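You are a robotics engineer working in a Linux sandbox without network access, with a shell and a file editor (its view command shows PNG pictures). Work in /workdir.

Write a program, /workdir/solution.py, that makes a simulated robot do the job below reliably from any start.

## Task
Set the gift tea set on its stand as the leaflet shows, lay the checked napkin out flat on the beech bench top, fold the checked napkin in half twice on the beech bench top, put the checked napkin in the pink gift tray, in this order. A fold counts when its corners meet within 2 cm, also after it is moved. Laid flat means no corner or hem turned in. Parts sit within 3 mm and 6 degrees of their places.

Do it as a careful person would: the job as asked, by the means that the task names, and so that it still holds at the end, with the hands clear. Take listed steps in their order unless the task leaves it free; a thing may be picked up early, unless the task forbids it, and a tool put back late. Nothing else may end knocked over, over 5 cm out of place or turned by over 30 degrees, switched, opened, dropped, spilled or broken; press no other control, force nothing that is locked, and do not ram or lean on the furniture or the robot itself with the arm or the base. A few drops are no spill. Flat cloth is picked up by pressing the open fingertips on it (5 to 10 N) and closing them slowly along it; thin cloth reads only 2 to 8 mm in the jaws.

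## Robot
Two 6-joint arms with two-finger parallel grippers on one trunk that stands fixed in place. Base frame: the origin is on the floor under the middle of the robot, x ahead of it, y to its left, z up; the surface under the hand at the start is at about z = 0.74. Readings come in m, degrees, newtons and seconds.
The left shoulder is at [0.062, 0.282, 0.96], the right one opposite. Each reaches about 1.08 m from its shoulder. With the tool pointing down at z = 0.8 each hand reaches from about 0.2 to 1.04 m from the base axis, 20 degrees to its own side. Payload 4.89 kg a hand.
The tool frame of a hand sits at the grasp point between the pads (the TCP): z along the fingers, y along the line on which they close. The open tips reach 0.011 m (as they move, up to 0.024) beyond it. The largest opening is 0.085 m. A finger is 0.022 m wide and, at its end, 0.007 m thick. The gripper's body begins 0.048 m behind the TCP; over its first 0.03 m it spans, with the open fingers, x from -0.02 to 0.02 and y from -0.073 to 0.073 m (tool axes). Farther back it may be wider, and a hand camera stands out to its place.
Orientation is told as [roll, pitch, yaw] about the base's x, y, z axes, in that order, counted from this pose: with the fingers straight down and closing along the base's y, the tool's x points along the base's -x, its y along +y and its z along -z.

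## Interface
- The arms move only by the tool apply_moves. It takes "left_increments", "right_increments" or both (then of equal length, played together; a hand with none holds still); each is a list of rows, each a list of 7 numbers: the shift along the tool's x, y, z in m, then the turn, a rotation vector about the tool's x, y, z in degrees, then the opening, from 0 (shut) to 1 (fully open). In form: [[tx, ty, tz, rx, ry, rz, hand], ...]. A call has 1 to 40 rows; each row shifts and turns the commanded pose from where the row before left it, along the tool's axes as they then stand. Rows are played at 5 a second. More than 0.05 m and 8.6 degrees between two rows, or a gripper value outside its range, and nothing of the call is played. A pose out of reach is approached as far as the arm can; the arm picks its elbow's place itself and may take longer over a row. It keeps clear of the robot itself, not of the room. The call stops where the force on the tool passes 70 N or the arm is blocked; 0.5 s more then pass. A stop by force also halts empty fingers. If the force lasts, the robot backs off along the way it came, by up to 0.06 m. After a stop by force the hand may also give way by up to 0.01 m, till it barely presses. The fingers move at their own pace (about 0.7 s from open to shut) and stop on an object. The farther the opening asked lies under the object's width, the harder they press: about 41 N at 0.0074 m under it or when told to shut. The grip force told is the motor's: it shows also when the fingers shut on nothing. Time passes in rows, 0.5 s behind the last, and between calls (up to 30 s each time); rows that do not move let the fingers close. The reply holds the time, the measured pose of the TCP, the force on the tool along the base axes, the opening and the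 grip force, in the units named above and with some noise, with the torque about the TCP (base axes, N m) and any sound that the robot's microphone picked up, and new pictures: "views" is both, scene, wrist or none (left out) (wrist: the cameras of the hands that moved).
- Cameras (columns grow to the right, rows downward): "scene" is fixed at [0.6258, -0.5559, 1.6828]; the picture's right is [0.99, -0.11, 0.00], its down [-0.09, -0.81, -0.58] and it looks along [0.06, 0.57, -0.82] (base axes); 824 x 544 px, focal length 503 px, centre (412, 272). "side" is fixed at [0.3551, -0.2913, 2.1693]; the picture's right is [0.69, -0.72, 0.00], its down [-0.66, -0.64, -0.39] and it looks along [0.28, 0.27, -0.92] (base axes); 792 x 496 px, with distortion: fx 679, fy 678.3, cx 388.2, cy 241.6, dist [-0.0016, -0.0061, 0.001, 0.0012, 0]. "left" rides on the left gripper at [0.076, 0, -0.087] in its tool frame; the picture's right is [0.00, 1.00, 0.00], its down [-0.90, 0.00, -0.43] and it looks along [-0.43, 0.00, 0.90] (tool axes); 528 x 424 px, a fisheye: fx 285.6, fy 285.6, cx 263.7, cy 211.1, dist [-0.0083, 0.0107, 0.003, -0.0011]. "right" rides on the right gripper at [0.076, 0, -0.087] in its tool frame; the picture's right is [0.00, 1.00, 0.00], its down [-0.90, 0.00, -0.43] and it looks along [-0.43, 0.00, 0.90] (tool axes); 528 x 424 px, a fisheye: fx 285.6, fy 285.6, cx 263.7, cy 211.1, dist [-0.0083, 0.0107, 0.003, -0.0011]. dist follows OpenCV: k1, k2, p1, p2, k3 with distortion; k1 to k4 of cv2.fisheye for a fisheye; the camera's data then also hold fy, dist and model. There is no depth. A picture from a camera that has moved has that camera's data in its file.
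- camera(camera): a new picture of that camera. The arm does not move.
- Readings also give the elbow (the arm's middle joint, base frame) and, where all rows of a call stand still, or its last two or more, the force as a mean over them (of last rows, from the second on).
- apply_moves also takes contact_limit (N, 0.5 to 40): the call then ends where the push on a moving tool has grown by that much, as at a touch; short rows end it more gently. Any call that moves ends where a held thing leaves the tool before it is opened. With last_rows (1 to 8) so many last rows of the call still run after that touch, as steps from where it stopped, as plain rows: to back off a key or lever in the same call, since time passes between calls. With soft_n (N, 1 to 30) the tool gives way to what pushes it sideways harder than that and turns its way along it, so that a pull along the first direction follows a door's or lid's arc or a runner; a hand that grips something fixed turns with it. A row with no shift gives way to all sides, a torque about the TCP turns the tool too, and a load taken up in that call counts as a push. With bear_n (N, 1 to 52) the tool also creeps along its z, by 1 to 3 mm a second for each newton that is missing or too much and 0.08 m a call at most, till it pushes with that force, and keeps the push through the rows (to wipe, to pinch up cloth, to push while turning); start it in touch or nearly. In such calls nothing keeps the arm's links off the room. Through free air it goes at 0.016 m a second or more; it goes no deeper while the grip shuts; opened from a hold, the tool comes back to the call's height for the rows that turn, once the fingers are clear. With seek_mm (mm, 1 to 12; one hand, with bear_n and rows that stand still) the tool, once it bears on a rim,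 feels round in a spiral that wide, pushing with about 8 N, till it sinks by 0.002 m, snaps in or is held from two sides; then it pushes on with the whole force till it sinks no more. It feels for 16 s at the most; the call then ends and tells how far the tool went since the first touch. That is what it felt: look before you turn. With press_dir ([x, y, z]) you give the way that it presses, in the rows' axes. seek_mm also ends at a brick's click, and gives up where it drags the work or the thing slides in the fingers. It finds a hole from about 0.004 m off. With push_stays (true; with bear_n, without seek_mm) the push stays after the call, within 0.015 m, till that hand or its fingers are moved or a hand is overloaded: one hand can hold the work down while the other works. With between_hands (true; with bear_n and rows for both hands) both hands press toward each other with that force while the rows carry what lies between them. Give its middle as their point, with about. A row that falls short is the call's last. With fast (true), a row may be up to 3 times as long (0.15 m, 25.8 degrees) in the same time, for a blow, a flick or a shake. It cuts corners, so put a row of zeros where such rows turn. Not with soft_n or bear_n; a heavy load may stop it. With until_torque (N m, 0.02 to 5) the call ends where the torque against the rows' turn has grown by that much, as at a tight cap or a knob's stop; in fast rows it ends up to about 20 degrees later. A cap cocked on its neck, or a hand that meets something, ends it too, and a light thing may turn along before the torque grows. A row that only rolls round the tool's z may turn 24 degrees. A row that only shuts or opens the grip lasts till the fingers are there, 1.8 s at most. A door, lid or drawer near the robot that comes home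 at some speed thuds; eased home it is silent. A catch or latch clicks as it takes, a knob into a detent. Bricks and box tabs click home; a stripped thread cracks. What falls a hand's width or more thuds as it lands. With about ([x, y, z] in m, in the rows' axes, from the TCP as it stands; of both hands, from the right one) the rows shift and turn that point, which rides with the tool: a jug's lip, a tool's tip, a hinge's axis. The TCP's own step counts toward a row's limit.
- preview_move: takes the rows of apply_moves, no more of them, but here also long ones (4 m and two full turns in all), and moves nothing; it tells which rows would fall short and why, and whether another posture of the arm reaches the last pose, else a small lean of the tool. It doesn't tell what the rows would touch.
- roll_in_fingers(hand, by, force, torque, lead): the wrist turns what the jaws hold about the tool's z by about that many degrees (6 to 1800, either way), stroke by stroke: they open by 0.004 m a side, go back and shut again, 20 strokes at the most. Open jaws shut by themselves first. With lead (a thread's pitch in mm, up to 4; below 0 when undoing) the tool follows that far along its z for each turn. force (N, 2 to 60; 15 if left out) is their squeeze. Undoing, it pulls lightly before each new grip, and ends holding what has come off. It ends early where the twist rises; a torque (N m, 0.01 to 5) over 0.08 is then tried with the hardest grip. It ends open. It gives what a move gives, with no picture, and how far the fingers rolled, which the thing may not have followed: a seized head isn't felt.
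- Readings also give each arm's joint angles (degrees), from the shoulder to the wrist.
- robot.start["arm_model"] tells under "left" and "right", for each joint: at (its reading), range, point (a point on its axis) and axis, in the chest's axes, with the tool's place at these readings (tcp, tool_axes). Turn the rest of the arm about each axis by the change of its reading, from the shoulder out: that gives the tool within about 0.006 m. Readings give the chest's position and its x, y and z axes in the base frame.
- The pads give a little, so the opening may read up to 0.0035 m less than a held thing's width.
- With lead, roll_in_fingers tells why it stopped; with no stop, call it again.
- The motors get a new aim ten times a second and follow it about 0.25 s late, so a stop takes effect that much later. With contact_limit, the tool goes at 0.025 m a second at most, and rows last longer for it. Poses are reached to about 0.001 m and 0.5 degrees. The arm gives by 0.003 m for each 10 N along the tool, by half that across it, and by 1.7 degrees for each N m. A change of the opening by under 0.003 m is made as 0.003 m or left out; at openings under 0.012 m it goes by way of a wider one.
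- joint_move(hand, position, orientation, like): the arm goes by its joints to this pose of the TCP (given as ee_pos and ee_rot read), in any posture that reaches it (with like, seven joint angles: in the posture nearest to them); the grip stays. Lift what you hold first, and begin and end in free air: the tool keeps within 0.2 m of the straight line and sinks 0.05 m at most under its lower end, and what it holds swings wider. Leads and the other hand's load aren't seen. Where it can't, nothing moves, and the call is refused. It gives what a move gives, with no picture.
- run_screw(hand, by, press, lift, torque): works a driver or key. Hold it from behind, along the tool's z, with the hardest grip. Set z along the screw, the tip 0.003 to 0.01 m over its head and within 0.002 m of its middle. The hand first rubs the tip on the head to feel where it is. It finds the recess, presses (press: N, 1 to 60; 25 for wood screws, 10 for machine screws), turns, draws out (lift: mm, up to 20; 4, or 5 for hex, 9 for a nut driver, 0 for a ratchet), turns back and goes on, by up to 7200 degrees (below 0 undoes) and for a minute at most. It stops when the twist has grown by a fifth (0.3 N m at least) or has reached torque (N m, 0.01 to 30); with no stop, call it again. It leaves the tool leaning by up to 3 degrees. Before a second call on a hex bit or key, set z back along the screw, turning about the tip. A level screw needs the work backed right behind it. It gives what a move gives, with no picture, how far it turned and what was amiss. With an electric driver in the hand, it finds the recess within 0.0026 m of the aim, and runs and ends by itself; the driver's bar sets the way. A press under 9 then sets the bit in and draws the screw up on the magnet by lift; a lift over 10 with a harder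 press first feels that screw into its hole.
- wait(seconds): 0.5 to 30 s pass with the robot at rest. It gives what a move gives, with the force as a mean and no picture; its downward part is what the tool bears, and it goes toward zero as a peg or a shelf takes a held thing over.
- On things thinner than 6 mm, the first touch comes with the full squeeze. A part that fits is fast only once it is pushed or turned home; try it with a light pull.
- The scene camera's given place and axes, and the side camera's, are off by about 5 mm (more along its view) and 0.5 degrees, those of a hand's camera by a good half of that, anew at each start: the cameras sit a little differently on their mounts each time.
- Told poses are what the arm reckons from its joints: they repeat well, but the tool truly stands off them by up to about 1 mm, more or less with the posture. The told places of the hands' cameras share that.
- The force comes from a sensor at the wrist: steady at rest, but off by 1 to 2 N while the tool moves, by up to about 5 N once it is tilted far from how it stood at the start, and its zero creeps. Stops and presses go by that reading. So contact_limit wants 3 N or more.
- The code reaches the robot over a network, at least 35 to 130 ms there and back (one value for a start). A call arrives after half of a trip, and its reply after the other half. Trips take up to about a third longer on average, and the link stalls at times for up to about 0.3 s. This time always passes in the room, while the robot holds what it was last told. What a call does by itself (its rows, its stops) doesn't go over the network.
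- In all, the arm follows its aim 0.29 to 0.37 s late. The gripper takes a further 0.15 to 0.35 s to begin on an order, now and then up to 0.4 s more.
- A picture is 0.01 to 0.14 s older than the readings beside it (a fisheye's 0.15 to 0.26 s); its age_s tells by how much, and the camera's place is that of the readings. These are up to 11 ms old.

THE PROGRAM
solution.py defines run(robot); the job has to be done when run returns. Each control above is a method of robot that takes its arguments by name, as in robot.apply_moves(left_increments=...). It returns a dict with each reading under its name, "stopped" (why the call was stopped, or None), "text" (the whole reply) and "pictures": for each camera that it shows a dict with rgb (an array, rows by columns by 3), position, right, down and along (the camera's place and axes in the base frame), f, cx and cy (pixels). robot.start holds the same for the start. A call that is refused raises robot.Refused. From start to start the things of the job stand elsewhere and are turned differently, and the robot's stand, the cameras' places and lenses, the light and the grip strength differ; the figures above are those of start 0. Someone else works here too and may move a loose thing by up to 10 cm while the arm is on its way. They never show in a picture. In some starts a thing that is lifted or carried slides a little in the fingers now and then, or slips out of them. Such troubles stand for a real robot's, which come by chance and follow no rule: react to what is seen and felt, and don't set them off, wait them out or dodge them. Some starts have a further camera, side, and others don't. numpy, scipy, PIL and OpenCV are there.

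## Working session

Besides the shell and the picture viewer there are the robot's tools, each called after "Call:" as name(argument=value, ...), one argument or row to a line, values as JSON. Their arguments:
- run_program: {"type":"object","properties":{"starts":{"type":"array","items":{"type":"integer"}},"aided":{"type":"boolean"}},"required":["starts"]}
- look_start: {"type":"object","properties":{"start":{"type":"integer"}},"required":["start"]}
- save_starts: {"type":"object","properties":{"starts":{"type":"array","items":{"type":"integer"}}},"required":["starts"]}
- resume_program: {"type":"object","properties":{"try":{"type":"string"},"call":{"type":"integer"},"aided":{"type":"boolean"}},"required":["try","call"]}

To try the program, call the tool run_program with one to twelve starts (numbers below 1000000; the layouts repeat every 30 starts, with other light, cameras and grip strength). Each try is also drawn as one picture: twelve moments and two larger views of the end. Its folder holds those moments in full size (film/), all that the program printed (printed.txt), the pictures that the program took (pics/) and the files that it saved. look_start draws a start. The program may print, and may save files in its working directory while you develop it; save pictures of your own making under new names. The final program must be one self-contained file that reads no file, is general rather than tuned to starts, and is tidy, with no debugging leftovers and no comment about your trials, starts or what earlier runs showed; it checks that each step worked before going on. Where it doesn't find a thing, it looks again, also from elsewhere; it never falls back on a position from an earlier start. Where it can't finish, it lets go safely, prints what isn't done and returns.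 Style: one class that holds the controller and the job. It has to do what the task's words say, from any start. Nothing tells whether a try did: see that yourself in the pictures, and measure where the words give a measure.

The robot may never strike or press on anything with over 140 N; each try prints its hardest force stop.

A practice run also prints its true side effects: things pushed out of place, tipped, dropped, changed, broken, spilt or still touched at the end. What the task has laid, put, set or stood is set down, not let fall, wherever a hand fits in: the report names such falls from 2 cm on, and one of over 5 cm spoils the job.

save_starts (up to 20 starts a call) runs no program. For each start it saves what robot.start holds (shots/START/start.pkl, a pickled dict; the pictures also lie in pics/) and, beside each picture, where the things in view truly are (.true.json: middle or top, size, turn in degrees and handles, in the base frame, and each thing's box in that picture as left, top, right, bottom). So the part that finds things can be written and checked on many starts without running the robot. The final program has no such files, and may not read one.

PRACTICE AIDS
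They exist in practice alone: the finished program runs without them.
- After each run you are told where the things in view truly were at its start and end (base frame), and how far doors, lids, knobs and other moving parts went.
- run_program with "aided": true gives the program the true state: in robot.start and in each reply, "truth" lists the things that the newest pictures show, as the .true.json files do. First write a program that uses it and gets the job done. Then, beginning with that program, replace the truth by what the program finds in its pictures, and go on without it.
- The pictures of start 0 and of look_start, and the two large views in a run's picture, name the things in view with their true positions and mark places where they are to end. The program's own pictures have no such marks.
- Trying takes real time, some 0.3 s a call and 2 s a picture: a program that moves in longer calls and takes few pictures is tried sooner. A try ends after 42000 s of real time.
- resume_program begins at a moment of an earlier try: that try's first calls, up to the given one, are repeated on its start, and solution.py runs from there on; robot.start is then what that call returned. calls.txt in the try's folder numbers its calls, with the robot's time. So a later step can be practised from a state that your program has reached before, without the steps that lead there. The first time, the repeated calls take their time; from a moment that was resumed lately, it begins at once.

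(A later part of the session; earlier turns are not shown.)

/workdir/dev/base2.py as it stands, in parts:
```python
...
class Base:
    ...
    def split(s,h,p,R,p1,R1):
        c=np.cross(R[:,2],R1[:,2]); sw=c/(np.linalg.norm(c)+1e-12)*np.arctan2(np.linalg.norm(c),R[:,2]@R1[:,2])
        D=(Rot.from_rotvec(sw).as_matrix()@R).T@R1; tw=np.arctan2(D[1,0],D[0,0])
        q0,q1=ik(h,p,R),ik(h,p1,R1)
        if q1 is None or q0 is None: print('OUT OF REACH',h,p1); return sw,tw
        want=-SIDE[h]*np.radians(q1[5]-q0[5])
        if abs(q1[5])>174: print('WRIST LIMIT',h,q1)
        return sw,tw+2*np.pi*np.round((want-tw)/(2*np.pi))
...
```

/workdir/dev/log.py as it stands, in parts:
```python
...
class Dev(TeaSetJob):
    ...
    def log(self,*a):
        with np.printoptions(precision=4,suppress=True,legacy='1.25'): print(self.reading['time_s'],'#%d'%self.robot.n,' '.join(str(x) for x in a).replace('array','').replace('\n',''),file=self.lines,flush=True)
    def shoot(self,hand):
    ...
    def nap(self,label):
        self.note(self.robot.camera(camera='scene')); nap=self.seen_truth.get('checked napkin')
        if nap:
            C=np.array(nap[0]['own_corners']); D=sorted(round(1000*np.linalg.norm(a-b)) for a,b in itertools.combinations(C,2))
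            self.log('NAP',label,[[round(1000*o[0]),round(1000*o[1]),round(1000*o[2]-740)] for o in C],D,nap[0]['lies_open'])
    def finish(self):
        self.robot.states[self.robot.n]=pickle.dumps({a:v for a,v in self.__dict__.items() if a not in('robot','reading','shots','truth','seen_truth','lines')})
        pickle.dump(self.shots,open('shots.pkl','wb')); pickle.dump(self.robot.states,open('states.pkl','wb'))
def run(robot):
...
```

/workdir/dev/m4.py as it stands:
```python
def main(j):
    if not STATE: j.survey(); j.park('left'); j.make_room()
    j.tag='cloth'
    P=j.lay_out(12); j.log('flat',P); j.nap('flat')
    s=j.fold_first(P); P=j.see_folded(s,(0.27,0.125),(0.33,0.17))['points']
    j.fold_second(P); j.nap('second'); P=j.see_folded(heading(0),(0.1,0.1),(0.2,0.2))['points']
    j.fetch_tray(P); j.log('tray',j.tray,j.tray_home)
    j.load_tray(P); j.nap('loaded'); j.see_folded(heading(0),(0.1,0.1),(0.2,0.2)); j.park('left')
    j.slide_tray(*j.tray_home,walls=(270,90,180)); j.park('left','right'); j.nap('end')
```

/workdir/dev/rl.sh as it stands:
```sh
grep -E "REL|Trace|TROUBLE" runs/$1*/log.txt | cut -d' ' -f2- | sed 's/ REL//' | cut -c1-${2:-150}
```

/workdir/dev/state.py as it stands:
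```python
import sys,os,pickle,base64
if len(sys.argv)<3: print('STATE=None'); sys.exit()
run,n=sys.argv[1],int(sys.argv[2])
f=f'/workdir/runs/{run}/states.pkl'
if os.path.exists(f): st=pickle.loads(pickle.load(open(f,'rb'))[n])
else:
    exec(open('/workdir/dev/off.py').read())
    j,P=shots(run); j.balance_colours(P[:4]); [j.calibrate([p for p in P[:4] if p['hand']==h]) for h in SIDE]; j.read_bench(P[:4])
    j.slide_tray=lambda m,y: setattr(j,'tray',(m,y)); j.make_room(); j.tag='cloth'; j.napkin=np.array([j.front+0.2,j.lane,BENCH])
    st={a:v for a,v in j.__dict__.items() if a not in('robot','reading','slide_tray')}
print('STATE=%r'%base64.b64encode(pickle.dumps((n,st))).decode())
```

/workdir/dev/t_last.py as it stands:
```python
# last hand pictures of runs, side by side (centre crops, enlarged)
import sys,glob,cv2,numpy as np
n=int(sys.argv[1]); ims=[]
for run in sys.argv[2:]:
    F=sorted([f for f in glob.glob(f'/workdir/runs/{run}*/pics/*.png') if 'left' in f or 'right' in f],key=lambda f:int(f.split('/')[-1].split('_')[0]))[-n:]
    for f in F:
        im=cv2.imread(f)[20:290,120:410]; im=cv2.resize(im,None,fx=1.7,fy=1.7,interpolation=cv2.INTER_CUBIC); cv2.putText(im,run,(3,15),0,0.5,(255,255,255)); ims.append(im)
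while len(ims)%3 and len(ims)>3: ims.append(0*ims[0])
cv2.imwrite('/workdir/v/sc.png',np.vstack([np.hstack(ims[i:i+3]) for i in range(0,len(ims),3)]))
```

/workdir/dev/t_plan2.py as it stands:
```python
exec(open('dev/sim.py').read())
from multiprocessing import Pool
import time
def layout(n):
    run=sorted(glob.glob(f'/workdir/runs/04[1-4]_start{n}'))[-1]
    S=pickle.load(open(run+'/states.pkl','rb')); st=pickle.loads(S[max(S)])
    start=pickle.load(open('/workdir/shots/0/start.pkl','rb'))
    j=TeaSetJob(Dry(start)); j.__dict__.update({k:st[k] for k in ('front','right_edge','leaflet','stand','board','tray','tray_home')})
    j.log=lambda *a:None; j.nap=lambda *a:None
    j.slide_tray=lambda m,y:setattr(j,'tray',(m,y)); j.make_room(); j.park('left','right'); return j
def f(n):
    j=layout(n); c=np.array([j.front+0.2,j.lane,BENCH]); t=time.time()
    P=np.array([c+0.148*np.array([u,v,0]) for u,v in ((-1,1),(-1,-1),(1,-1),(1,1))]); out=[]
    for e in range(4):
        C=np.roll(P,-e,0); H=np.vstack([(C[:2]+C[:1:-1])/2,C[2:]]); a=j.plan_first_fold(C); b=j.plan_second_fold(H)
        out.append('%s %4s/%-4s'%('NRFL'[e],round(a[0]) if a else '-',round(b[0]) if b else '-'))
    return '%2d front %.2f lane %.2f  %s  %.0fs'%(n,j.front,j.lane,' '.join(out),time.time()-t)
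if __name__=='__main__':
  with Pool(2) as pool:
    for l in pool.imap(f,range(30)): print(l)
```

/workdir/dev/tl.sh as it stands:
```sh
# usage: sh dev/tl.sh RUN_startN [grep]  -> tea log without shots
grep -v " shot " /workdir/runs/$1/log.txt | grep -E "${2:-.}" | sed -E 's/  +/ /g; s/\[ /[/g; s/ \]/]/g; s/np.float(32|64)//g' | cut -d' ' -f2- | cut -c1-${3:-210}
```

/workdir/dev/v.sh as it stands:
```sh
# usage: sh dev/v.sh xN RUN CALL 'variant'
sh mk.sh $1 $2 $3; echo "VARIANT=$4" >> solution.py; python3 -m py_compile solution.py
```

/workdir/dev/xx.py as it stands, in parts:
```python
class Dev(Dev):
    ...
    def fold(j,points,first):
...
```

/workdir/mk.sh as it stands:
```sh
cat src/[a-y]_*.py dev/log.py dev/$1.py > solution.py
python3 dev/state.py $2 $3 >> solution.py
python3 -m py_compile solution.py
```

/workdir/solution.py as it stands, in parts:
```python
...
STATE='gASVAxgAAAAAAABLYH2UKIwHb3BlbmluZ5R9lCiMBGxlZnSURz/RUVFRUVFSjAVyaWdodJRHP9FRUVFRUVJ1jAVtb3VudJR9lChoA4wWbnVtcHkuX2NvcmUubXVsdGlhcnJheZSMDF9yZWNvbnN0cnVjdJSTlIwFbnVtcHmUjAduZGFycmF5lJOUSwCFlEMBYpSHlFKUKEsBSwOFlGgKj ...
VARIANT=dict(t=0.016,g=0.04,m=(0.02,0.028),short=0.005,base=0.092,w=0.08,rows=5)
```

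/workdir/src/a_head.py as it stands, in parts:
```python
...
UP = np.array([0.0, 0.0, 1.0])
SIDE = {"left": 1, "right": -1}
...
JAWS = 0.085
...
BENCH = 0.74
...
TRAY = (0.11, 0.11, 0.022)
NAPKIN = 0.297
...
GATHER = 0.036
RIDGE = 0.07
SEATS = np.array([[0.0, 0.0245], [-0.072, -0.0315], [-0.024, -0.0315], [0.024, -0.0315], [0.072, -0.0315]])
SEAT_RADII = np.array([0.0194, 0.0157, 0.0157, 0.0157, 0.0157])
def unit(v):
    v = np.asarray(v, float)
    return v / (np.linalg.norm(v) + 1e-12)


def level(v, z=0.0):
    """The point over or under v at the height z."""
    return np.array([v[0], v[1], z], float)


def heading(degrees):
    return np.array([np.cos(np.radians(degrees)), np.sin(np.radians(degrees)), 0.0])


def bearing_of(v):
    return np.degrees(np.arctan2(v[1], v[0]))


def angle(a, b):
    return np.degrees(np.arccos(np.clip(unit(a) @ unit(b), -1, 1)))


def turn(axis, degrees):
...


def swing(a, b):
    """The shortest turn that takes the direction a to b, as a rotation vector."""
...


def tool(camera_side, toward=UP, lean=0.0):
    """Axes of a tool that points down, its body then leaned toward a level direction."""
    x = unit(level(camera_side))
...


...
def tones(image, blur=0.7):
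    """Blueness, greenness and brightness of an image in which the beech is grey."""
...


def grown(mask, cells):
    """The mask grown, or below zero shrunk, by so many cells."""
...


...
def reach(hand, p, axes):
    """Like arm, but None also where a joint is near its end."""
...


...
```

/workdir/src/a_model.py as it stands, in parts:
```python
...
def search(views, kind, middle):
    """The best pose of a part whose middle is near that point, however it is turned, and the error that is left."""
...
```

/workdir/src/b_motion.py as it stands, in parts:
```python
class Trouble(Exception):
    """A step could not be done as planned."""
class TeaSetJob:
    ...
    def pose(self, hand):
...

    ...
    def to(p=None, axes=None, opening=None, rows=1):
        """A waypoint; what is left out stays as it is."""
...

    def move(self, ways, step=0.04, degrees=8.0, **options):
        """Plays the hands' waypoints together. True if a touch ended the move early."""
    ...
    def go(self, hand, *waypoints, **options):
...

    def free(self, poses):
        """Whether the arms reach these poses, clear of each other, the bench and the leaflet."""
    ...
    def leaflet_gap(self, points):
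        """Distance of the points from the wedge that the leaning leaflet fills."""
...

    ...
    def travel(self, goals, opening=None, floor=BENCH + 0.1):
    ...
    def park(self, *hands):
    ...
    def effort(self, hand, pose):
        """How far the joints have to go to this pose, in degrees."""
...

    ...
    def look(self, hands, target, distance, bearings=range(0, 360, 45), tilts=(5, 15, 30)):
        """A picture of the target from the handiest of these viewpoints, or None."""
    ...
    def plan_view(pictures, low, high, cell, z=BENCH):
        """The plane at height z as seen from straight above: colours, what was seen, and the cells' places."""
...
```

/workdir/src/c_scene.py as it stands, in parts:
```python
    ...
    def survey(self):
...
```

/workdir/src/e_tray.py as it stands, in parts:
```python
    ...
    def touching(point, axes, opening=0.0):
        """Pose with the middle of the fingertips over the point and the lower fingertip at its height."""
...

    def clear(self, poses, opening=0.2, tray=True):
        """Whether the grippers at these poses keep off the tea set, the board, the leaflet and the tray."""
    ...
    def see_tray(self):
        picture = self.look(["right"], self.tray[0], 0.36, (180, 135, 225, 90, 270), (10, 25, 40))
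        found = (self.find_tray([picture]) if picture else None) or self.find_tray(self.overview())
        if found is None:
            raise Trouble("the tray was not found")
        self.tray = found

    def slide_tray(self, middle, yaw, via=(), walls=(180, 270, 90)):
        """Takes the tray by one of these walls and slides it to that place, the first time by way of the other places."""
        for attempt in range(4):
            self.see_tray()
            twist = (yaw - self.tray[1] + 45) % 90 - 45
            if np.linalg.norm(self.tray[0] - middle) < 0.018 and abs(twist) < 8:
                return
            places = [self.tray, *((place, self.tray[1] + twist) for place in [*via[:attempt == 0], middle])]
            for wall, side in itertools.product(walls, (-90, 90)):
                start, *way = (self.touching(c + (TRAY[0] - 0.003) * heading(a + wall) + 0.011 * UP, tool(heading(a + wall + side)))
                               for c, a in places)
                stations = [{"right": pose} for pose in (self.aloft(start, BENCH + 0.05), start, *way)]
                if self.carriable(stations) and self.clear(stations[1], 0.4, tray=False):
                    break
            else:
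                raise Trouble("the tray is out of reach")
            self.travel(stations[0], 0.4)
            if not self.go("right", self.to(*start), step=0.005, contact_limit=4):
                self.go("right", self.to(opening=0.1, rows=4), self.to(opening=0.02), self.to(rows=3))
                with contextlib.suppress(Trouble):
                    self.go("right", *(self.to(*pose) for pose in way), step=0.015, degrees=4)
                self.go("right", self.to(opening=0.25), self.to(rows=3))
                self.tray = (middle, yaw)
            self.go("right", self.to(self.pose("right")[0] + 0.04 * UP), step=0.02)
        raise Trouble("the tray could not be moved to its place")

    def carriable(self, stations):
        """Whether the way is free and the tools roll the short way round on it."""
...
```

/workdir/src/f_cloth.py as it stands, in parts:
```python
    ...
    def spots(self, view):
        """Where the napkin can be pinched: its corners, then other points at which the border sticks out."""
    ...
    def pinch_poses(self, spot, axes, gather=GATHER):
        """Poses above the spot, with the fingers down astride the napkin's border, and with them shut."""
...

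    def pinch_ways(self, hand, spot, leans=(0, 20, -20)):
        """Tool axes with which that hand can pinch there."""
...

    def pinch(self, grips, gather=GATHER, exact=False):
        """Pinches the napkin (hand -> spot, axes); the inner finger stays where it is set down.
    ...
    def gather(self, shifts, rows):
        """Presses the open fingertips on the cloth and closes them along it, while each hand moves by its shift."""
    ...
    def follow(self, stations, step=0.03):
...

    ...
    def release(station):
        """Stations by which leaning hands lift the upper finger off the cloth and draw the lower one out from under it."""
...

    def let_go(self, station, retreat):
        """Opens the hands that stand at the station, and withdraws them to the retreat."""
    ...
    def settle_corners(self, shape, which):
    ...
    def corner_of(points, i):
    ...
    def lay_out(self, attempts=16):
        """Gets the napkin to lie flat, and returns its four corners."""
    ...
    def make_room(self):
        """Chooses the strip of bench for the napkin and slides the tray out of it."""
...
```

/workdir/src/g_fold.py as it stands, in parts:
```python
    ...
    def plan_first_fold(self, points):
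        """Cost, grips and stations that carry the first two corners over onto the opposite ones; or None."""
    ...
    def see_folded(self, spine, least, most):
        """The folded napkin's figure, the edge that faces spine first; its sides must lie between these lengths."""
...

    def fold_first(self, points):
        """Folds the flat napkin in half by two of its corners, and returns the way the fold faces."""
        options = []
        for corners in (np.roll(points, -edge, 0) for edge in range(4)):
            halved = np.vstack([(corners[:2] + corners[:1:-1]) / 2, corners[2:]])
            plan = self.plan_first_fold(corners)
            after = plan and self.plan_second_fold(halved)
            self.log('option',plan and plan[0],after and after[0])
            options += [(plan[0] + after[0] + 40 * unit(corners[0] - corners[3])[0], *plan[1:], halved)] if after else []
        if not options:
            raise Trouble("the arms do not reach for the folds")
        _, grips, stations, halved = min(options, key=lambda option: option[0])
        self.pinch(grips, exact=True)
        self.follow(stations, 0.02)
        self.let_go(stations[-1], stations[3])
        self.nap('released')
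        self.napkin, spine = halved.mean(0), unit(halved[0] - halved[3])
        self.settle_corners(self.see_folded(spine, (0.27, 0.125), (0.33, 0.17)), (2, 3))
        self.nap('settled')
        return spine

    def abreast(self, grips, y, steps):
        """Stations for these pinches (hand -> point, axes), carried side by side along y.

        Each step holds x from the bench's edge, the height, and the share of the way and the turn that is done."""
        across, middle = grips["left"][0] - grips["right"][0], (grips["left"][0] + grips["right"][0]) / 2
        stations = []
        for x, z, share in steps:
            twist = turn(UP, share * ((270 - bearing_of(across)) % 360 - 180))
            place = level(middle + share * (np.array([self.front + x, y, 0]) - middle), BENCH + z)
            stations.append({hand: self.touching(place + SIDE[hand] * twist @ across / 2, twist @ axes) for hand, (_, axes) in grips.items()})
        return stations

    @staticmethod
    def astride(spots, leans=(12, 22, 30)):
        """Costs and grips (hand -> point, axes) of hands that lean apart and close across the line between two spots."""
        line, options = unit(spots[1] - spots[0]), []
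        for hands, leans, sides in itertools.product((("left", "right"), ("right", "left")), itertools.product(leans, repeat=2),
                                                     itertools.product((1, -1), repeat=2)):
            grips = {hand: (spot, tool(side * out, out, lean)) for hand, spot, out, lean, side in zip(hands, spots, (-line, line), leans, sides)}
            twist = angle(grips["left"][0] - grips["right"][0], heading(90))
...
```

```bash
cd /workdir && python3 - <<'E'
s=open('src/g_fold.py').read()
head=s[:s.index('    def fold_first(self, points):')]
new='''    def fold_first(self, points):
        """Folds the flat napkin in half by two of its corners, and returns the way the fold faces."""
        for corners in sorted((np.roll(points, -edge, 0) for edge in range(4)), key=lambda c: -(c[0] - c[3])[0])[::3]:
            halved = np.vstack([(corners[:2] + corners[:1:-1]) / 2, corners[2:]])
            plan = self.plan_first_fold(corners)
            self.log('option',plan and plan[0])
            if plan and self.plan_second_fold(halved):
                break
        else:
            raise Trouble("the arms do not reach for the folds")
        _, grips, stations = plan
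        self.pinch(grips, exact=True)
        self.follow(stations, 0.02)
        self.let_go(stations[-1], stations[3])
        self.nap('released')
        self.napkin, spine = halved.mean(0), unit(halved[0] - halved[3])
        self.settle_corners(self.see_folded(spine, (0.27, 0.125), (0.33, 0.17)), (2, 3))
        self.nap('settled')
        return spine

    @staticmethod
    def astride(spots):
        """Grips (hand -> number of its spot, axes) of hands that lean apart and close across the line between two spots."""
        line, options = unit(spots[1] - spots[0]), []
        for order, leans, sides in itertools.product(((0, 1), (1, 0)), itertools.product((0, 10, 20, 30), repeat=2),
                                                     itertools.product((1, -1), repeat=2)):
            grips = {hand: (k, tool(side * line, (2 * k - 1) * line, lean)) for hand, k, lean, side in zip(SIDE, order, leans, sides)}
            options.append((max(leans) + 0.3 * sum(leans), grips))
        return [grips for _, grips in sorted(options, key=lambda option: option[0])]

    @staticmethod
    def short_edges(points):
        """The right and the left end of the once folded napkin, each from its corners to the fold."""
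        return sorted((points[[3, 0]], points[[2, 1]]), key=lambda edge: edge[:, 1].sum())

    def plan_second_fold(self, points):
        """Poses of both hands just inside the right end, and the stations that carry it over onto the left end; or None."""
        edge, target = self.short_edges(points)
        way, offsets = unit(target.sum(0) - edge.sum(0)), np.array([[0.028], [np.linalg.norm(edge[1] - edge[0]) - 0.02]])
        starts, ends = (e[0] + offsets * unit(e[1] - e[0]) + inset * way for e, inset in ((edge, FLAP), (target, -FLAP - 0.005)))
        arc, options = np.radians(np.linspace(0, 180, 9)[1:]), self.astride(starts)
        for lean, grips in itertools.product((45, 32, 20), options):
            down = {hand: self.touching(level(starts[k] - RIDGE / 2 * way, BENCH + 0.005), axes, RIDGE / JAWS) for hand, (k, axes) in grips.items()}
            if self.free(down) and self.clear(down, RIDGE / JAWS):
                stations = [{hand: self.touching(level(starts[k] + (ends[k] - starts[k]) * (1 - np.cos(t)) / 2, BENCH + 0.009 + 0.058 * np.sin(t)),
                                                 turn(np.cross(UP, way), lean * min(t / 2.7, 1)) @ axes)
                             for hand, (k, axes) in grips.items()} for t in arc]
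                whole = [down, *stations, *self.release(stations[-1]), stations[3]]
                if all(map(self.free, whole[::-1])) and all(map(self.clear, whole)) and self.carriable(whole):
                    self.log('second plan',lean,[round(angle(A[:,2],-UP)) for _,A in grips.values()])
                    return down, stations
        return None

    def lies_at(self, points, pictures):
        """Whether the pictures show the napkin still lying between these corners."""
        image, seen, places = self.plan_view(pictures, points.min(0), points.max(0), 0.002)
        inside = np.min([(places - a) @ unit(np.cross(UP, b - a)) for a, b in zip(points, np.roll(points, -1, 0))], 0)
        bare = grown(seen & (inside > 0.015) & (tones(image)[0] < 0.2), -1)
        self.log('wrong',bare.sum())
        return bare.sum() < 100

    def gather_at(self, points, poses, opening, shift):
        """Sets the open hands down at these poses, if the napkin still lies between the points, and gathers it."""
        self.travel({hand: (p + 0.07 * UP, axes) for hand, (p, axes) in poses.items()}, opening, BENCH + 0.07)
        if not self.lies_at(points, [self.shoot(hand) for hand in poses]):
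            raise Trouble("the napkin is not where it was seen")
        self.move({hand: [self.to(p + 0.02 * UP), self.to(p, rows=2)] for hand, (p, _) in poses.items()}, 0.03)
        self.gather({hand: shift for hand in poses}, 5)

    def smooth(self, point, out, span=0.08):
        """Sets the shut fingers down on the napkin and opens them: one holds it at the point, the other strokes outward."""
        openings, ways = np.linspace(0.004, span, 8) / JAWS, []
        for hand, side, lean in itertools.product(SIDE, (1, -1), (0, 20, -20)):
            axes = turn(out, lean) @ tool(side * np.cross(UP, out), -out, 2)
            poses = [self.touching(level(point + opening * JAWS / 2 * out, BENCH + 0.008), axes, opening) for opening in openings]
            if all(reach(hand, *pose) for pose in poses) and self.clear({hand: poses[-1]}, openings[-1]):
                ways.append((self.effort(hand, poses[0]) + 20 * abs(lean), hand, poses))
        if not ways:
            raise Trouble("the napkin is out of reach")
        _, hand, poses = min(ways, key=lambda way: way[0])
        self.travel({hand: (poses[0][0] + 0.03 * UP, poses[0][1])}, openings[0] + 0.02, BENCH + 0.05)
        self.go(hand, self.to(*poses[0], rows=3))
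        self.go(hand, self.to(rows=5), bear_n=4)
        sunk = self.pose(hand)[0] - poses[0][0]
        self.go(hand, *(self.to(p + sunk, opening=opening) for (p, _), opening in zip(poses[1:], openings[1:])), self.to(rows=2), bear_n=4)
        self.go(hand, self.to(self.pose(hand)[0] + 0.04 * UP, rows=4))

    def fold_second(self, points):
        """Pinches both layers at the right end, lays it on the left end, and strokes out the strip that was in the fingers."""
        plan = self.plan_second_fold(points)
        if plan is None:
            raise Trouble("the arms do not reach for the second fold")
        (down, stations), (edge, target) = plan, self.short_edges(points)
        way = unit(target.sum(0) - edge.sum(0))
        self.frame=(target[0],way,unit(target[1]-target[0])); self.nap('before')
        self.gather_at(points, down, RIDGE / JAWS, 0.35 * RIDGE * way)
        self.follow(stations, 0.02)
        self.let_go(stations[-1], stations[3])
        self.nap('released2')
        self.napkin = target.mean(0) - NAPKIN / 4 * way
        for offset in (0.018, 0.125, 0.018):
            self.smooth(target[0] + offset * unit(target[1] - target[0]) - 0.092 * way, way)
            self.nap('smoothed')
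        return -way

    def load_tray(self, points):
        """Pinches the fold, which runs between the first two points, and draws the napkin over the tray's wall into the tray."""
        along = unit(points[1] - points[0])
        inward, opening = np.cross(UP, along), 0.046 / JAWS
        spot = (points[0] + points[1]) / 2 + 0.015 * inward
        ahead = min((heading(self.tray[1] + 90 * k) for k in range(4)), key=lambda side: side @ inward)
        wall, twist = self.tray[0] - TRAY[0] * ahead, Rotation.from_rotvec(swing(-inward, ahead)).as_matrix()
        for side, lean in itertools.product((1, -1), (0, 15, -15)):
            axes = tool(side * inward, inward, lean)
            down = self.touching(level(spot, BENCH + 0.009), axes, opening)
            stations = [{"right": pose} for pose in (down, self.touching(level(spot, BENCH + 0.035), axes), *(
                self.touching(wall + way * ahead + z * UP, twist @ axes) for way, z in ((-0.02, 0.06), (0.08, 0.055), (0.14, 0.025), (0.178, 0.011))))]
            if self.carriable(stations) and self.clear(stations[0], opening):
                break
        else:
            raise Trouble("the arm does not reach from the napkin to the tray")
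        self.gather_at(points, {"right": down}, opening, np.zeros(3))
        self.nap('pinched')
        self.follow(stations[1:], 0.012)
        self.nap('drawn')
        self.go("right", self.to(opening=0.45, rows=4), self.to(rows=3), self.to(self.pose("right")[0] + 0.06 * UP, rows=5))
        self.napkin = self.tray[0]

    def fetch_tray(self, points):
        """Slides the tray up to the fold of the napkin with these corners."""
        self.park("left")
        self.slide_tray(np.array([max(points[:, 0].mean(), self.front + 0.125), points[:, 1].min() - TRAY[0] - 0.04, BENCH]), 0.0)
'''
open('dev/g_fold_ridge.txt','w').write(s)
open('src/g_fold.py','w').write(head+new)
s=open('src/a_head.py').read()
s=s.replace("RIDGE = 0.07\n","RIDGE = 0.04\nFLAP = 0.056\n")
open('src/a_head.py','w').write(s)
s=open('dev/log.py').read()
s=s.replace("""            self.log('NAP',label,[[round(1000*o[0]),round(1000*o[1]),round(1000*o[2]-740)] for o in C],D,nap[0]['lies_open'])""",
"""            self.log('NAP',label,[[round(1000*o[0]),round(1000*o[1]),round(1000*o[2]-740)] for o in C],D,nap[0]['lies_open'])
            if getattr(self,'frame',None):
                o,u,v=self.frame; o=C.mean(0) if label in('pinched','drawn','loaded','end') else o
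                self.log('REL',label,' '.join('%d,%d,%d'%(1000*(c-o)@u,1000*(c-o)@v,1000*c[2]-740) for c in C),'max',max([d for d in D if d<100] or [0]),'top',round(1000*nap[0]['top_z']-740))""")
open('dev/log.py','w').write(s)
open('dev/m4.py','w').write('''def main(j):
    if not STATE: j.survey(); j.park('left'); j.make_room()
    j.tag='cloth'; stage=globals().get('VARIANT',{}).get('stage',0)
    if stage<1:
        P=j.lay_out(12); j.log('flat',P); j.nap('flat')
        s=j.fold_first(P)
    else: s=heading(VARIANT.get('spine',0))
    if stage<2:
        P=j.see_folded(s,(0.27,0.125),(0.33,0.17))['points']
        j.fold_second(P)
    P=j.see_folded(heading(-90),(0.1,0.1),(0.2,0.2))['points']; j.look(['right','left'],j.napkin,0.24,tilts=(25,15,35))
    j.fetch_tray(P); j.log('tray',j.tray,j.tray_home); P=j.see_folded(heading(-90),(0.1,0.1),(0.2,0.2))['points']
    j.load_tray(P); j.nap('loaded'); j.see_folded(heading(0),(0.1,0.1),(0.2,0.2)); j.look(['right','left'],j.napkin,0.24,tilts=(25,15,35)); j.park('left')
    j.slide_tray(*j.tray_home,walls=(270,90,180)); j.park('left','right'); j.nap('end')
''')
E
cat > dev/t_plan6.py <<'E'
exec(open('dev/t_plan2.py').read().split('def f(n)')[0])
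def f(n):
    j=layout(n); L=[]; j.log=lambda *a:L.append(a[1:]) if a[0]=='second plan' else None
    c=np.array([j.front+0.195,j.lane,BENCH]); t=time.time()
    P=np.array([c+0.148*np.array([u,v,0]) for u,v in ((-1,1),(-1,-1),(1,-1),(1,1))])
    C=np.roll(P,-2,0); H=np.vstack([(C[:2]+C[:1:-1])/2,C[2:]]); a=j.plan_first_fold(C); t1=time.time(); b=j.plan_second_fold(H)
    return '%2d %.2f %5.2f F %s %s %.1f %.1f'%(n,j.front,j.lane,a and round(a[0]),L,t1-t,time.time()-t1)
with Pool(2) as pool:
    print(' | '.join(pool.imap(f,range(30))))
E
OMP_NUM_THREADS=1 python3 dev/t_plan6.py; sh dev/v.sh m4 046_start19 96 "dict(stage=1,spine=180)"
```

```text
 0 0.44 -0.04 F 0 [(45, [30, 20])] 0.8 0.3 |  1 0.44 -0.08 F 15 [(45, [20, 30])] 0.8 0.2 |  2 0.29 -0.09 F 95 [(45, [30, 0])] 1.0 0.1 |  3 0.34 -0.05 F 76 [(45, [20, 30])] 0.9 0.3 |  4 0.39 -0.10 F 30 [(45, [30, 20])] 0.8 0.2 |  5 0.38 -0.04 F 45 [(45, [30, 20])] 1.0 0.4 |  6 0.34 -0.11 F 56 [(45, [30, 20])] 0.8 0.2 |  7 0.44  0.00 F 0 [(45, [20, 30])] 0.9 0.3 |  8 0.39 -0.06 F 30 [(45, [20, 30])] 0.8 0.3 |  9 0.34 -0.20 F 30 [(45, [20, 30])] 0.7 0.1 | 10 0.34 -0.11 F 56 [(45, [20, 30])] 0.8 0.2 | 11 0.44 -0.01 F 0 [(45, [20, 30])] 0.8 0.3 | 12 0.44 -0.20 F 15 [(45, [30, 20])] 0.7 0.2 | 13 0.44 -0.06 F 0 [(45, [20, 30])] 0.7 0.3 | 14 0.34  0.00 F 100 [(45, [20, 30])] 0.9 0.3 | 15 0.34 -0.09 F 56 [(45, [30, 20])] 0.8 0.3 | 16 0.29 -0.01 F 121 [(32, [0, 30])] 0.9 0.5 | 17 0.44  0.00 F 0 [(45, [20, 30])] 0.9 0.3 | 18 0.39 -0.09 F 30 [(45, [0, 30])] 0.8 0.2 | 19 0.29 -0.18 F 95 [(32, [20, 30])] 0.6 0.3 | 20 0.34 -0.10 F 56 [(45, [0, 30])] 1.0 0.2 | 21 0.44 -0.04 F 0 [(45, [30, 0])] 0.9 0.2 | 22 0.29 -0.14 F 80 [(45, [20, 30])] 0.9 0.2 | 23 0.39 -0.14 F 30 [(45, [0, 30])] 0.8 0.2 | 24 0.44 -0.03 F 0 [(45, [30, 0])] 0.8 0.2 | 25 0.39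 -0.02 F 41 [(45, [20, 30])] 1.0 0.3 | 26 0.39 -0.09 F 30 [(45, [30, 20])] 0.8 0.2 | 27 0.29 -0.16 F 80 [(45, [30, 20])] 0.7 0.2 | 28 0.34 -0.14 F 56 [(45, [30, 20])] 0.7 0.2 | 29 0.34 -0.07 F 71 [(45, [30, 10])] 0.8 0.2
```

Call:
resume_program(
  try="046_start19",
  call=96,
  aided=true,
)

```text
start 19: the program ran to its end; ended at 376 s after 75 calls; force stops 0; side effects: none; picture: runs/050_start19/film.png
truly, at the start (base frame, m): tea set stand middle [0.37, 0.16, 0.747], turned -87.0 degrees; gift teapot middle [0.672, 0.07, 0.756], turned 71.0 degrees; coiled teapot lid middle [0.602, 0.143, 0.759], turned -90.0 degrees; gift teacup middle [0.601, 0.212, 0.764], turned -160.0 degrees; gift teacup middle [0.533, 0.206, 0.764], turned -1.0 degrees; gift teacup middle [0.651, 0.316, 0.758], turned -141.0 degrees; gift teacup middle [0.534, 0.142, 0.764], turned -44.0 degrees; checked napkin middle [0.527, -0.059, 0.76], its own corners [[0.471, -0.066, 0.741], [0.57, -0.075, 0.741], [0.639, -0.041, 0.741], [0.446, 0.038, 0.741]], 28% lying open; beech bench top top [0.68, 0.095, 0.74], turned -90.0 degrees; tray top [0.482, -0.384, 0.744], turned -82.0 degrees; board of tea things middle [0.57, 0.195, 0.746], turned -90.0 degrees; tea set leaflet middle [0.872, 0.0, 0.873], turned -104.0 degrees; pink gift tray middle [0.482, -0.384, 0.751], turned -82.0 degrees
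truly, at the end (base frame, m): tea set stand middle [0.37, 0.16, 0.747], turned -87.0 degrees; gift teapot middle [0.673, 0.072, 0.756], turned 81.0 degrees; coiled teapot lid middle [0.602, 0.143, 0.759], turned -90.0 degrees; gift teacup middle [0.601, 0.212, 0.764], turned -160.0 degrees; gift teacup middle [0.533, 0.206, 0.764], turned -1.0 degrees; gift teacup middle [0.651, 0.316, 0.758], turned -141.0 degrees; gift teacup middle [0.534, 0.142, 0.764], turned -44.0 degrees; checked napkin middle [0.477, -0.396, 0.748], its own corners [[0.514, -0.307, 0.746], [0.522, -0.311, 0.755], [0.519, -0.325, 0.751], [0.514, -0.308, 0.745]], 26% lying open; beech bench top top [0.68, 0.095, 0.74], turned -90.0 degrees; tray top [0.483, -0.387, 0.744], turned -82.0 degrees; pink gift tray middle [0.483, -0.387, 0.751], turned -82.0 degrees; board of tea things middle [0.57, 0.195, 0.746], turned -90.0 degrees
```

```bash
cd /workdir && sh dev/rl.sh 050; sh dev/tl.sh 050_start19 'pinched \{|folded|plan|Err|Trouble'; python3 dev/t_last.py 9 050
```

```text
#100 before -4,7,1 -285,1,2 -285,2,1 -6,7,1 max 2 top 12
#109 released2 -5,10,2 -77,0,10 -78,0,8 -7,9,1 max 74 top 17
#117 smoothed 1,13,3 -5,5,5 -4,11,7 0,12,1 max 11 top 14
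#123 smoothed 0,16,3 -6,8,5 -5,13,7 -2,16,1 max 10 top 14
#129 smoothed 0,15,2 -6,7,6 -7,7,8 -2,14,1 max 12 top 14
#151 pinched 6,4,2 0,-3,9 -11,-5,7 5,3,1 max 20 top 35
#153 drawn 7,1,6 1,-5,15 -15,1,10 6,1,5 max 23 top 35
#155 loaded 6,2,6 0,-4,15 -11,0,11 5,2,5 max 19 top 27
#171 end 5,3,6 1,-4,15 -12,-1,11 4,3,5 max 19 top 27
#99 folded (([0.2979, 0.1453, 0.2935, 0.1495]), ([0.0038, 0.0025, 0.0102, 0.0106]), 0.0019)
#99 second plan 32 [0, 30]
#106 pinched {'left': 0.0052, 'right': 0.0032}
#131 folded (([0.1513, 0.1493, 0.1496, 0.1482]), ([0.0023, 0.0029, 0.0085, 0.0022]), 0.0012)
#145 folded (([0.152 , 0.1495, 0.1493, 0.1483]), ([0.002 , 0.0035, 0.0084, 0.0023]), 0.0017)
#150 pinched {'right': 0.002}
#157 folded (([0.1476, 0.1497, 0.1481, 0.1406]), ([0.0034, 0.0102, 0.0028, 0.002]), 0.001)
```

View /workdir/v/sc.png

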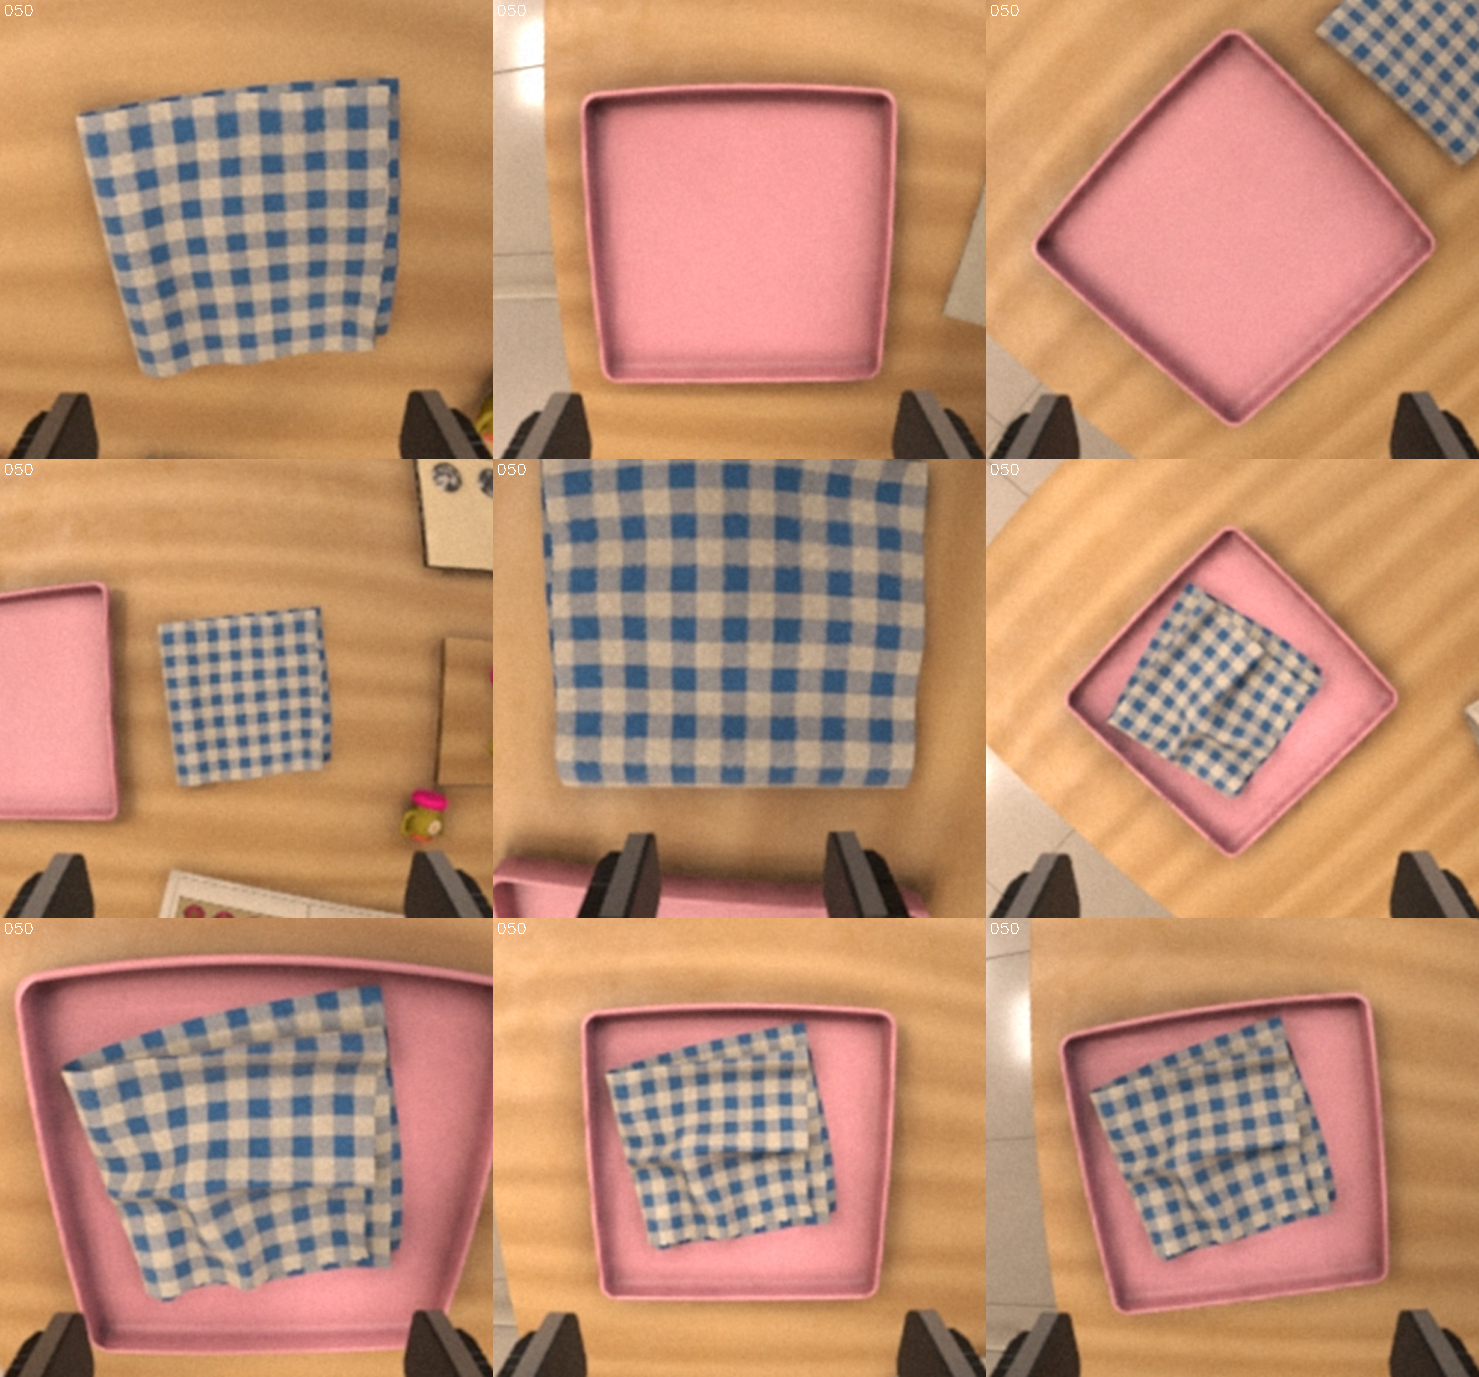

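```bash
cd /workdir && python3 - <<'E'
s=open('src/g_fold.py').read()
head=s[:s.index('    def load_tray(self, points):')]
new='''    def fetch_tray(self, corner):
        """Slides the tray round so that one of its corners faces this corner of the napkin."""
        def margin(place):
            rim = place[0] + np.array([heading(place[1] + 45 + 90 * k) for k in range(4)]) * TRAY[0] * np.sqrt(2)
            rim = np.linspace(rim, np.roll(rim, 1, 0), 9).reshape(-1, 3) + TRAY[2] * UP
            return min(place[0][0] - self.front - 0.1, place[0][1] - self.right_edge - 0.1, self.leaflet_gap(rim).min() - 0.025)

        natural = bearing_of(-corner["inward"])
        bearings = sorted(np.arange(-140, -19, 5), key=lambda bearing: abs(bearing - natural))
        place = max(((level(corner["tip"] + 0.19 * heading(b), BENCH), b % 90 - 45) for b in bearings), key=lambda p: min(margin(p), 0))
        self.park("left")
        self.slide_tray(*place)

    def load_tray(self, corner):
        """Pinches the corner in which both folds meet, and draws the napkin by it over the tray's wall into the tray."""
        ahead = max((heading(self.tray[1] + 45 + 90 * k) for k in range(4)), key=lambda way: way @ (self.tray[0] - corner["tip"]))
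        twist = Rotation.from_rotvec(swing(-corner["inward"], ahead)).as_matrix()
        for axes in self.pinch_ways("right", corner):
            shut = self.pinch_poses(corner, axes)[2]
            stations = [{"right": pose} for pose in ((shut[0] + 0.03 * UP, axes), *(
                self.touching(self.tray[0] + way * ahead + z * UP, twist @ axes)
                for way, z in ((-0.16, 0.06), (-0.04, 0.06), (0.04, 0.03), (0.085, 0.012))))]
            if self.carriable(stations):
                break
        else:
            raise Trouble("the arm does not reach from the napkin to the tray")
        self.pinch({"right": (corner, axes)}, exact=True)
        self.nap('pinched')
        self.follow(stations, 0.012)
        self.nap('drawn')
        self.go("right", self.to(stations[-1]["right"][0] + 0.008 * ahead, opening=0.25, rows=3), self.to(rows=3))
        self.go("right", self.to(self.pose("right")[0] + 0.06 * UP, rows=5))
        self.napkin = self.tray[0]
'''
open('src/g_fold.py','w').write(head+new)
s=open('src/e_tray.py').read()
s=s.replace("""        self.tray = found
""","""        self.tray = found[0], self.tray[1] + (found[1] - self.tray[1] + 45) % 90 - 45
""").replace("twist = (yaw - self.tray[1] + 45) % 90 - 45","twist = yaw - self.tray[1]")
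open('src/e_tray.py','w').write(s)
open('dev/m4.py','w').write('''def main(j):
    if not STATE: j.survey(); j.park('left'); j.make_room()
    j.tag='cloth'; stage=globals().get('VARIANT',{}).get('stage',0)
    if stage<1:
        P=j.lay_out(12); j.log('flat',P); j.nap('flat')
        s=j.fold_first(P)
    else: s=heading(VARIANT.get('spine',0))
    if stage<2:
        P=j.see_folded(s,(0.27,0.125),(0.33,0.17))['points']
        j.fold_second(P)
    def apex():
        P=j.see_folded(heading(-90),(0.1,0.1),(0.2,0.2))['points']; return j.corner_of(P,int(np.argmax(P[:2]@s)))
    c=apex(); j.look(['right','left'],j.napkin,0.24,tilts=(25,15,35))
    j.fetch_tray(c); j.log('tray',j.tray,j.tray_home)
    j.load_tray(apex()); j.nap('loaded'); j.see_folded(heading(0),(0.1,0.1),(0.2,0.2)); j.look(['right','left'],j.napkin,0.24,tilts=(25,15,35)); j.park('left')
    j.slide_tray(*j.tray_home,walls=(270,90,180)); j.park('left','right'); j.nap('end')
''')
E
sh dev/v.sh m4 050_start19 129 "dict(stage=2,spine=180)"
```

```text
(no output)
```

Call:
resume_program(
  try="050_start19",
  call=129,
  aided=true,
)

```text
start 19: the program ran to its end; ended at 369 s after 43 calls; force stops 0; side effects: none; picture: runs/051_start19/film.png
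truly, at the start (base frame, m): tea set stand middle [0.37, 0.16, 0.747], turned -87.0 degrees; gift teapot middle [0.672, 0.07, 0.756], turned 71.0 degrees; coiled teapot lid middle [0.602, 0.143, 0.759], turned -90.0 degrees; gift teacup middle [0.601, 0.212, 0.764], turned -160.0 degrees; gift teacup middle [0.533, 0.206, 0.764], turned -1.0 degrees; gift teacup middle [0.651, 0.316, 0.758], turned -141.0 degrees; gift teacup middle [0.534, 0.142, 0.764], turned -44.0 degrees; checked napkin middle [0.527, -0.059, 0.76], its own corners [[0.471, -0.066, 0.741], [0.57, -0.075, 0.741], [0.639, -0.041, 0.741], [0.446, 0.038, 0.741]], 28% lying open; beech bench top top [0.68, 0.095, 0.74], turned -90.0 degrees; tray top [0.482, -0.384, 0.744], turned -82.0 degrees; board of tea things middle [0.57, 0.195, 0.746], turned -90.0 degrees; tea set leaflet middle [0.872, 0.0, 0.873], turned -104.0 degrees; pink gift tray middle [0.482, -0.384, 0.751], turned -82.0 degrees
truly, at the end (base frame, m): tea set stand middle [0.37, 0.16, 0.747], turned -87.0 degrees; gift teapot middle [0.673, 0.072, 0.756], turned 81.0 degrees; coiled teapot lid middle [0.602, 0.143, 0.759], turned -90.0 degrees; gift teacup middle [0.601, 0.212, 0.764], turned -160.0 degrees; gift teacup middle [0.533, 0.206, 0.764], turned -1.0 degrees; gift teacup middle [0.651, 0.316, 0.758], turned -141.0 degrees; gift teacup middle [0.534, 0.142, 0.764], turned -44.0 degrees; checked napkin middle [0.469, -0.394, 0.746], its own corners [[0.516, -0.31, 0.747], [0.522, -0.316, 0.751], [0.521, -0.32, 0.752], [0.518, -0.309, 0.745]], 26% lying open; beech bench top top [0.68, 0.095, 0.74], turned -90.0 degrees; tray top [0.482, -0.388, 0.744], turned -82.0 degrees; pink gift tray middle [0.482, -0.388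, 0.751], turned -82.0 degrees; board of tea things middle [0.57, 0.195, 0.746], turned -90.0 degrees
```

```bash
cd /workdir && sh dev/rl.sh 051; sh dev/tl.sh 051_start19 'pinched \{|folded|plan|Err|Trouble|tray'; python3 dev/t_last.py 6 051; head -3 runs/050_start19/calls.txt | cut -c1-100; tail -1 runs/050_start19/calls.txt | cut -c1-100
```

```text
#151 pinched 4,3,2 -1,-3,7 -5,-2,8 3,3,1 max 13 top 30
#153 drawn 4,3,7 -2,-3,12 -7,-2,12 5,1,5 max 14 top 27
#156 loaded 4,3,7 -2,-2,11 -6,-2,12 4,2,5 max 13 top 20
#172 end 3,3,7 -2,-2,11 -6,-1,12 4,1,5 max 13 top 20
#131 folded (([0.152 , 0.1495, 0.1496, 0.1486]), ([0.0022, 0.0036, 0.0084, 0.0025]), 0.0014)
#143 tray (([0.3969, -0.3472, 0.74]), 15.101099014282227) (([0.482 , -0.3884, 0.74]), 8.130102157592773)
#145 folded (([0.1517, 0.1491, 0.1492, 0.1484]), ([0.0024, 0.0034, 0.008 , 0.0027]), 0.0014)
#150 pinched {'right': 0.0024}
#158 folded (([0.1482, 0.1478, 0.1459, 0.1462]), ([0.001 , 0.0089, 0.003 , 0.0053]), 0.0012)
1 3.1 s apply_moves
2 3.2 s camera
3 3.3 s camera
171 376.0 s camera
```

View /workdir/v/sc.png

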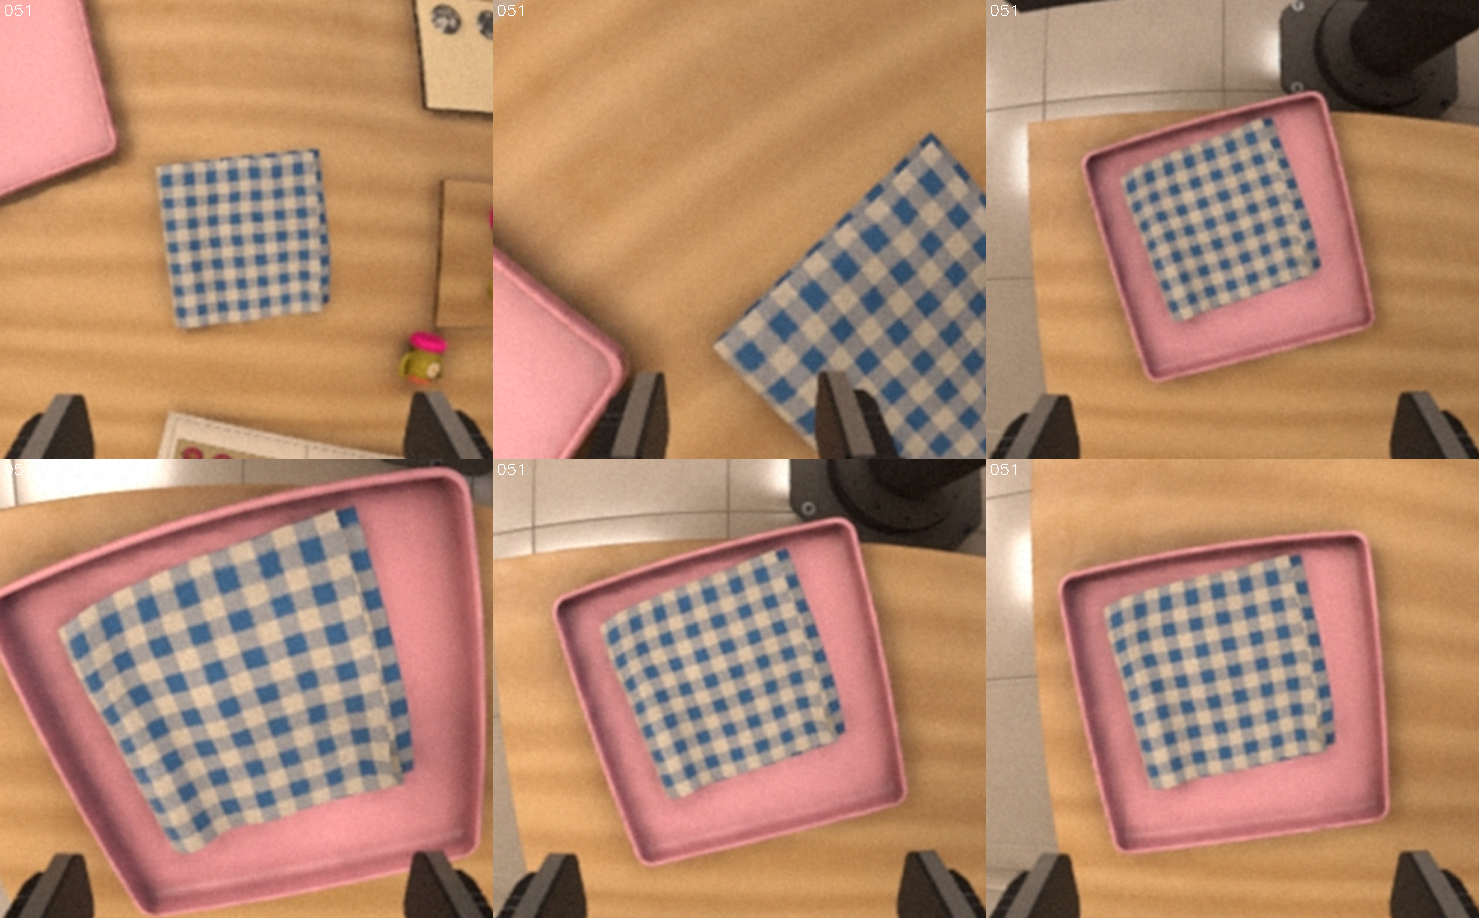

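```bash
cd /workdir && python3 - <<'E'
s=open('src/g_fold.py').read()
a=s.index('        for corners in sorted((np.roll(points, -edge, 0)'); b=s.index('        self.pinch(grips, exact=True)')
s=s[:a]+'''        options = []
        for corners in sorted((np.roll(points, -edge, 0) for edge in range(4)), key=lambda c: (c[0] - c[3])[0])[::3]:
            halved = np.vstack([(corners[:2] + corners[:1:-1]) / 2, corners[2:]])
            plan = self.plan_first_fold(corners)
            options += [(*plan, halved)] if plan and self.plan_second_fold(halved) else []
            self.log('option',plan and plan[0],len(options))
        if not options:
            raise Trouble("the arms do not reach for the folds")
        _, grips, stations, halved = min(options, key=lambda option: option[0])
'''+s[b:]
s=s.replace("-FLAP - 0.005","-FLAP - 0.002").replace("(0.04, 0.03), (0.085, 0.012)","(0.03, 0.03), (0.075, 0.012)")
open('src/g_fold.py','w').write(s)
E
cat > dev/rm.sh <<'E'
# one line a start: greatest corner distance at each stage
for d in runs/$1_start*; do echo "$(basename $d) $(grep -E 'NAP|TROUBLE|Trouble:|Error' $d/log.txt | sed -n '/NAP flat/,$p' | python3 -c "
import sys,re,ast
o=[]
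for l in sys.stdin:
    m=re.search(r'NAP (\w+) (\[\[.*\]\]) (\[.*\])',l)
    if m:
        D=[d for d in ast.literal_eval(m[3]) if d<120]; o.append(m[1][:4]+':'+(str(max(D)) if D else '-'))
    else: o.append(l.strip()[-45:])
print(' '.join(o))")"; done
E
sh mk.sh m4
```

```text
(no output)
```

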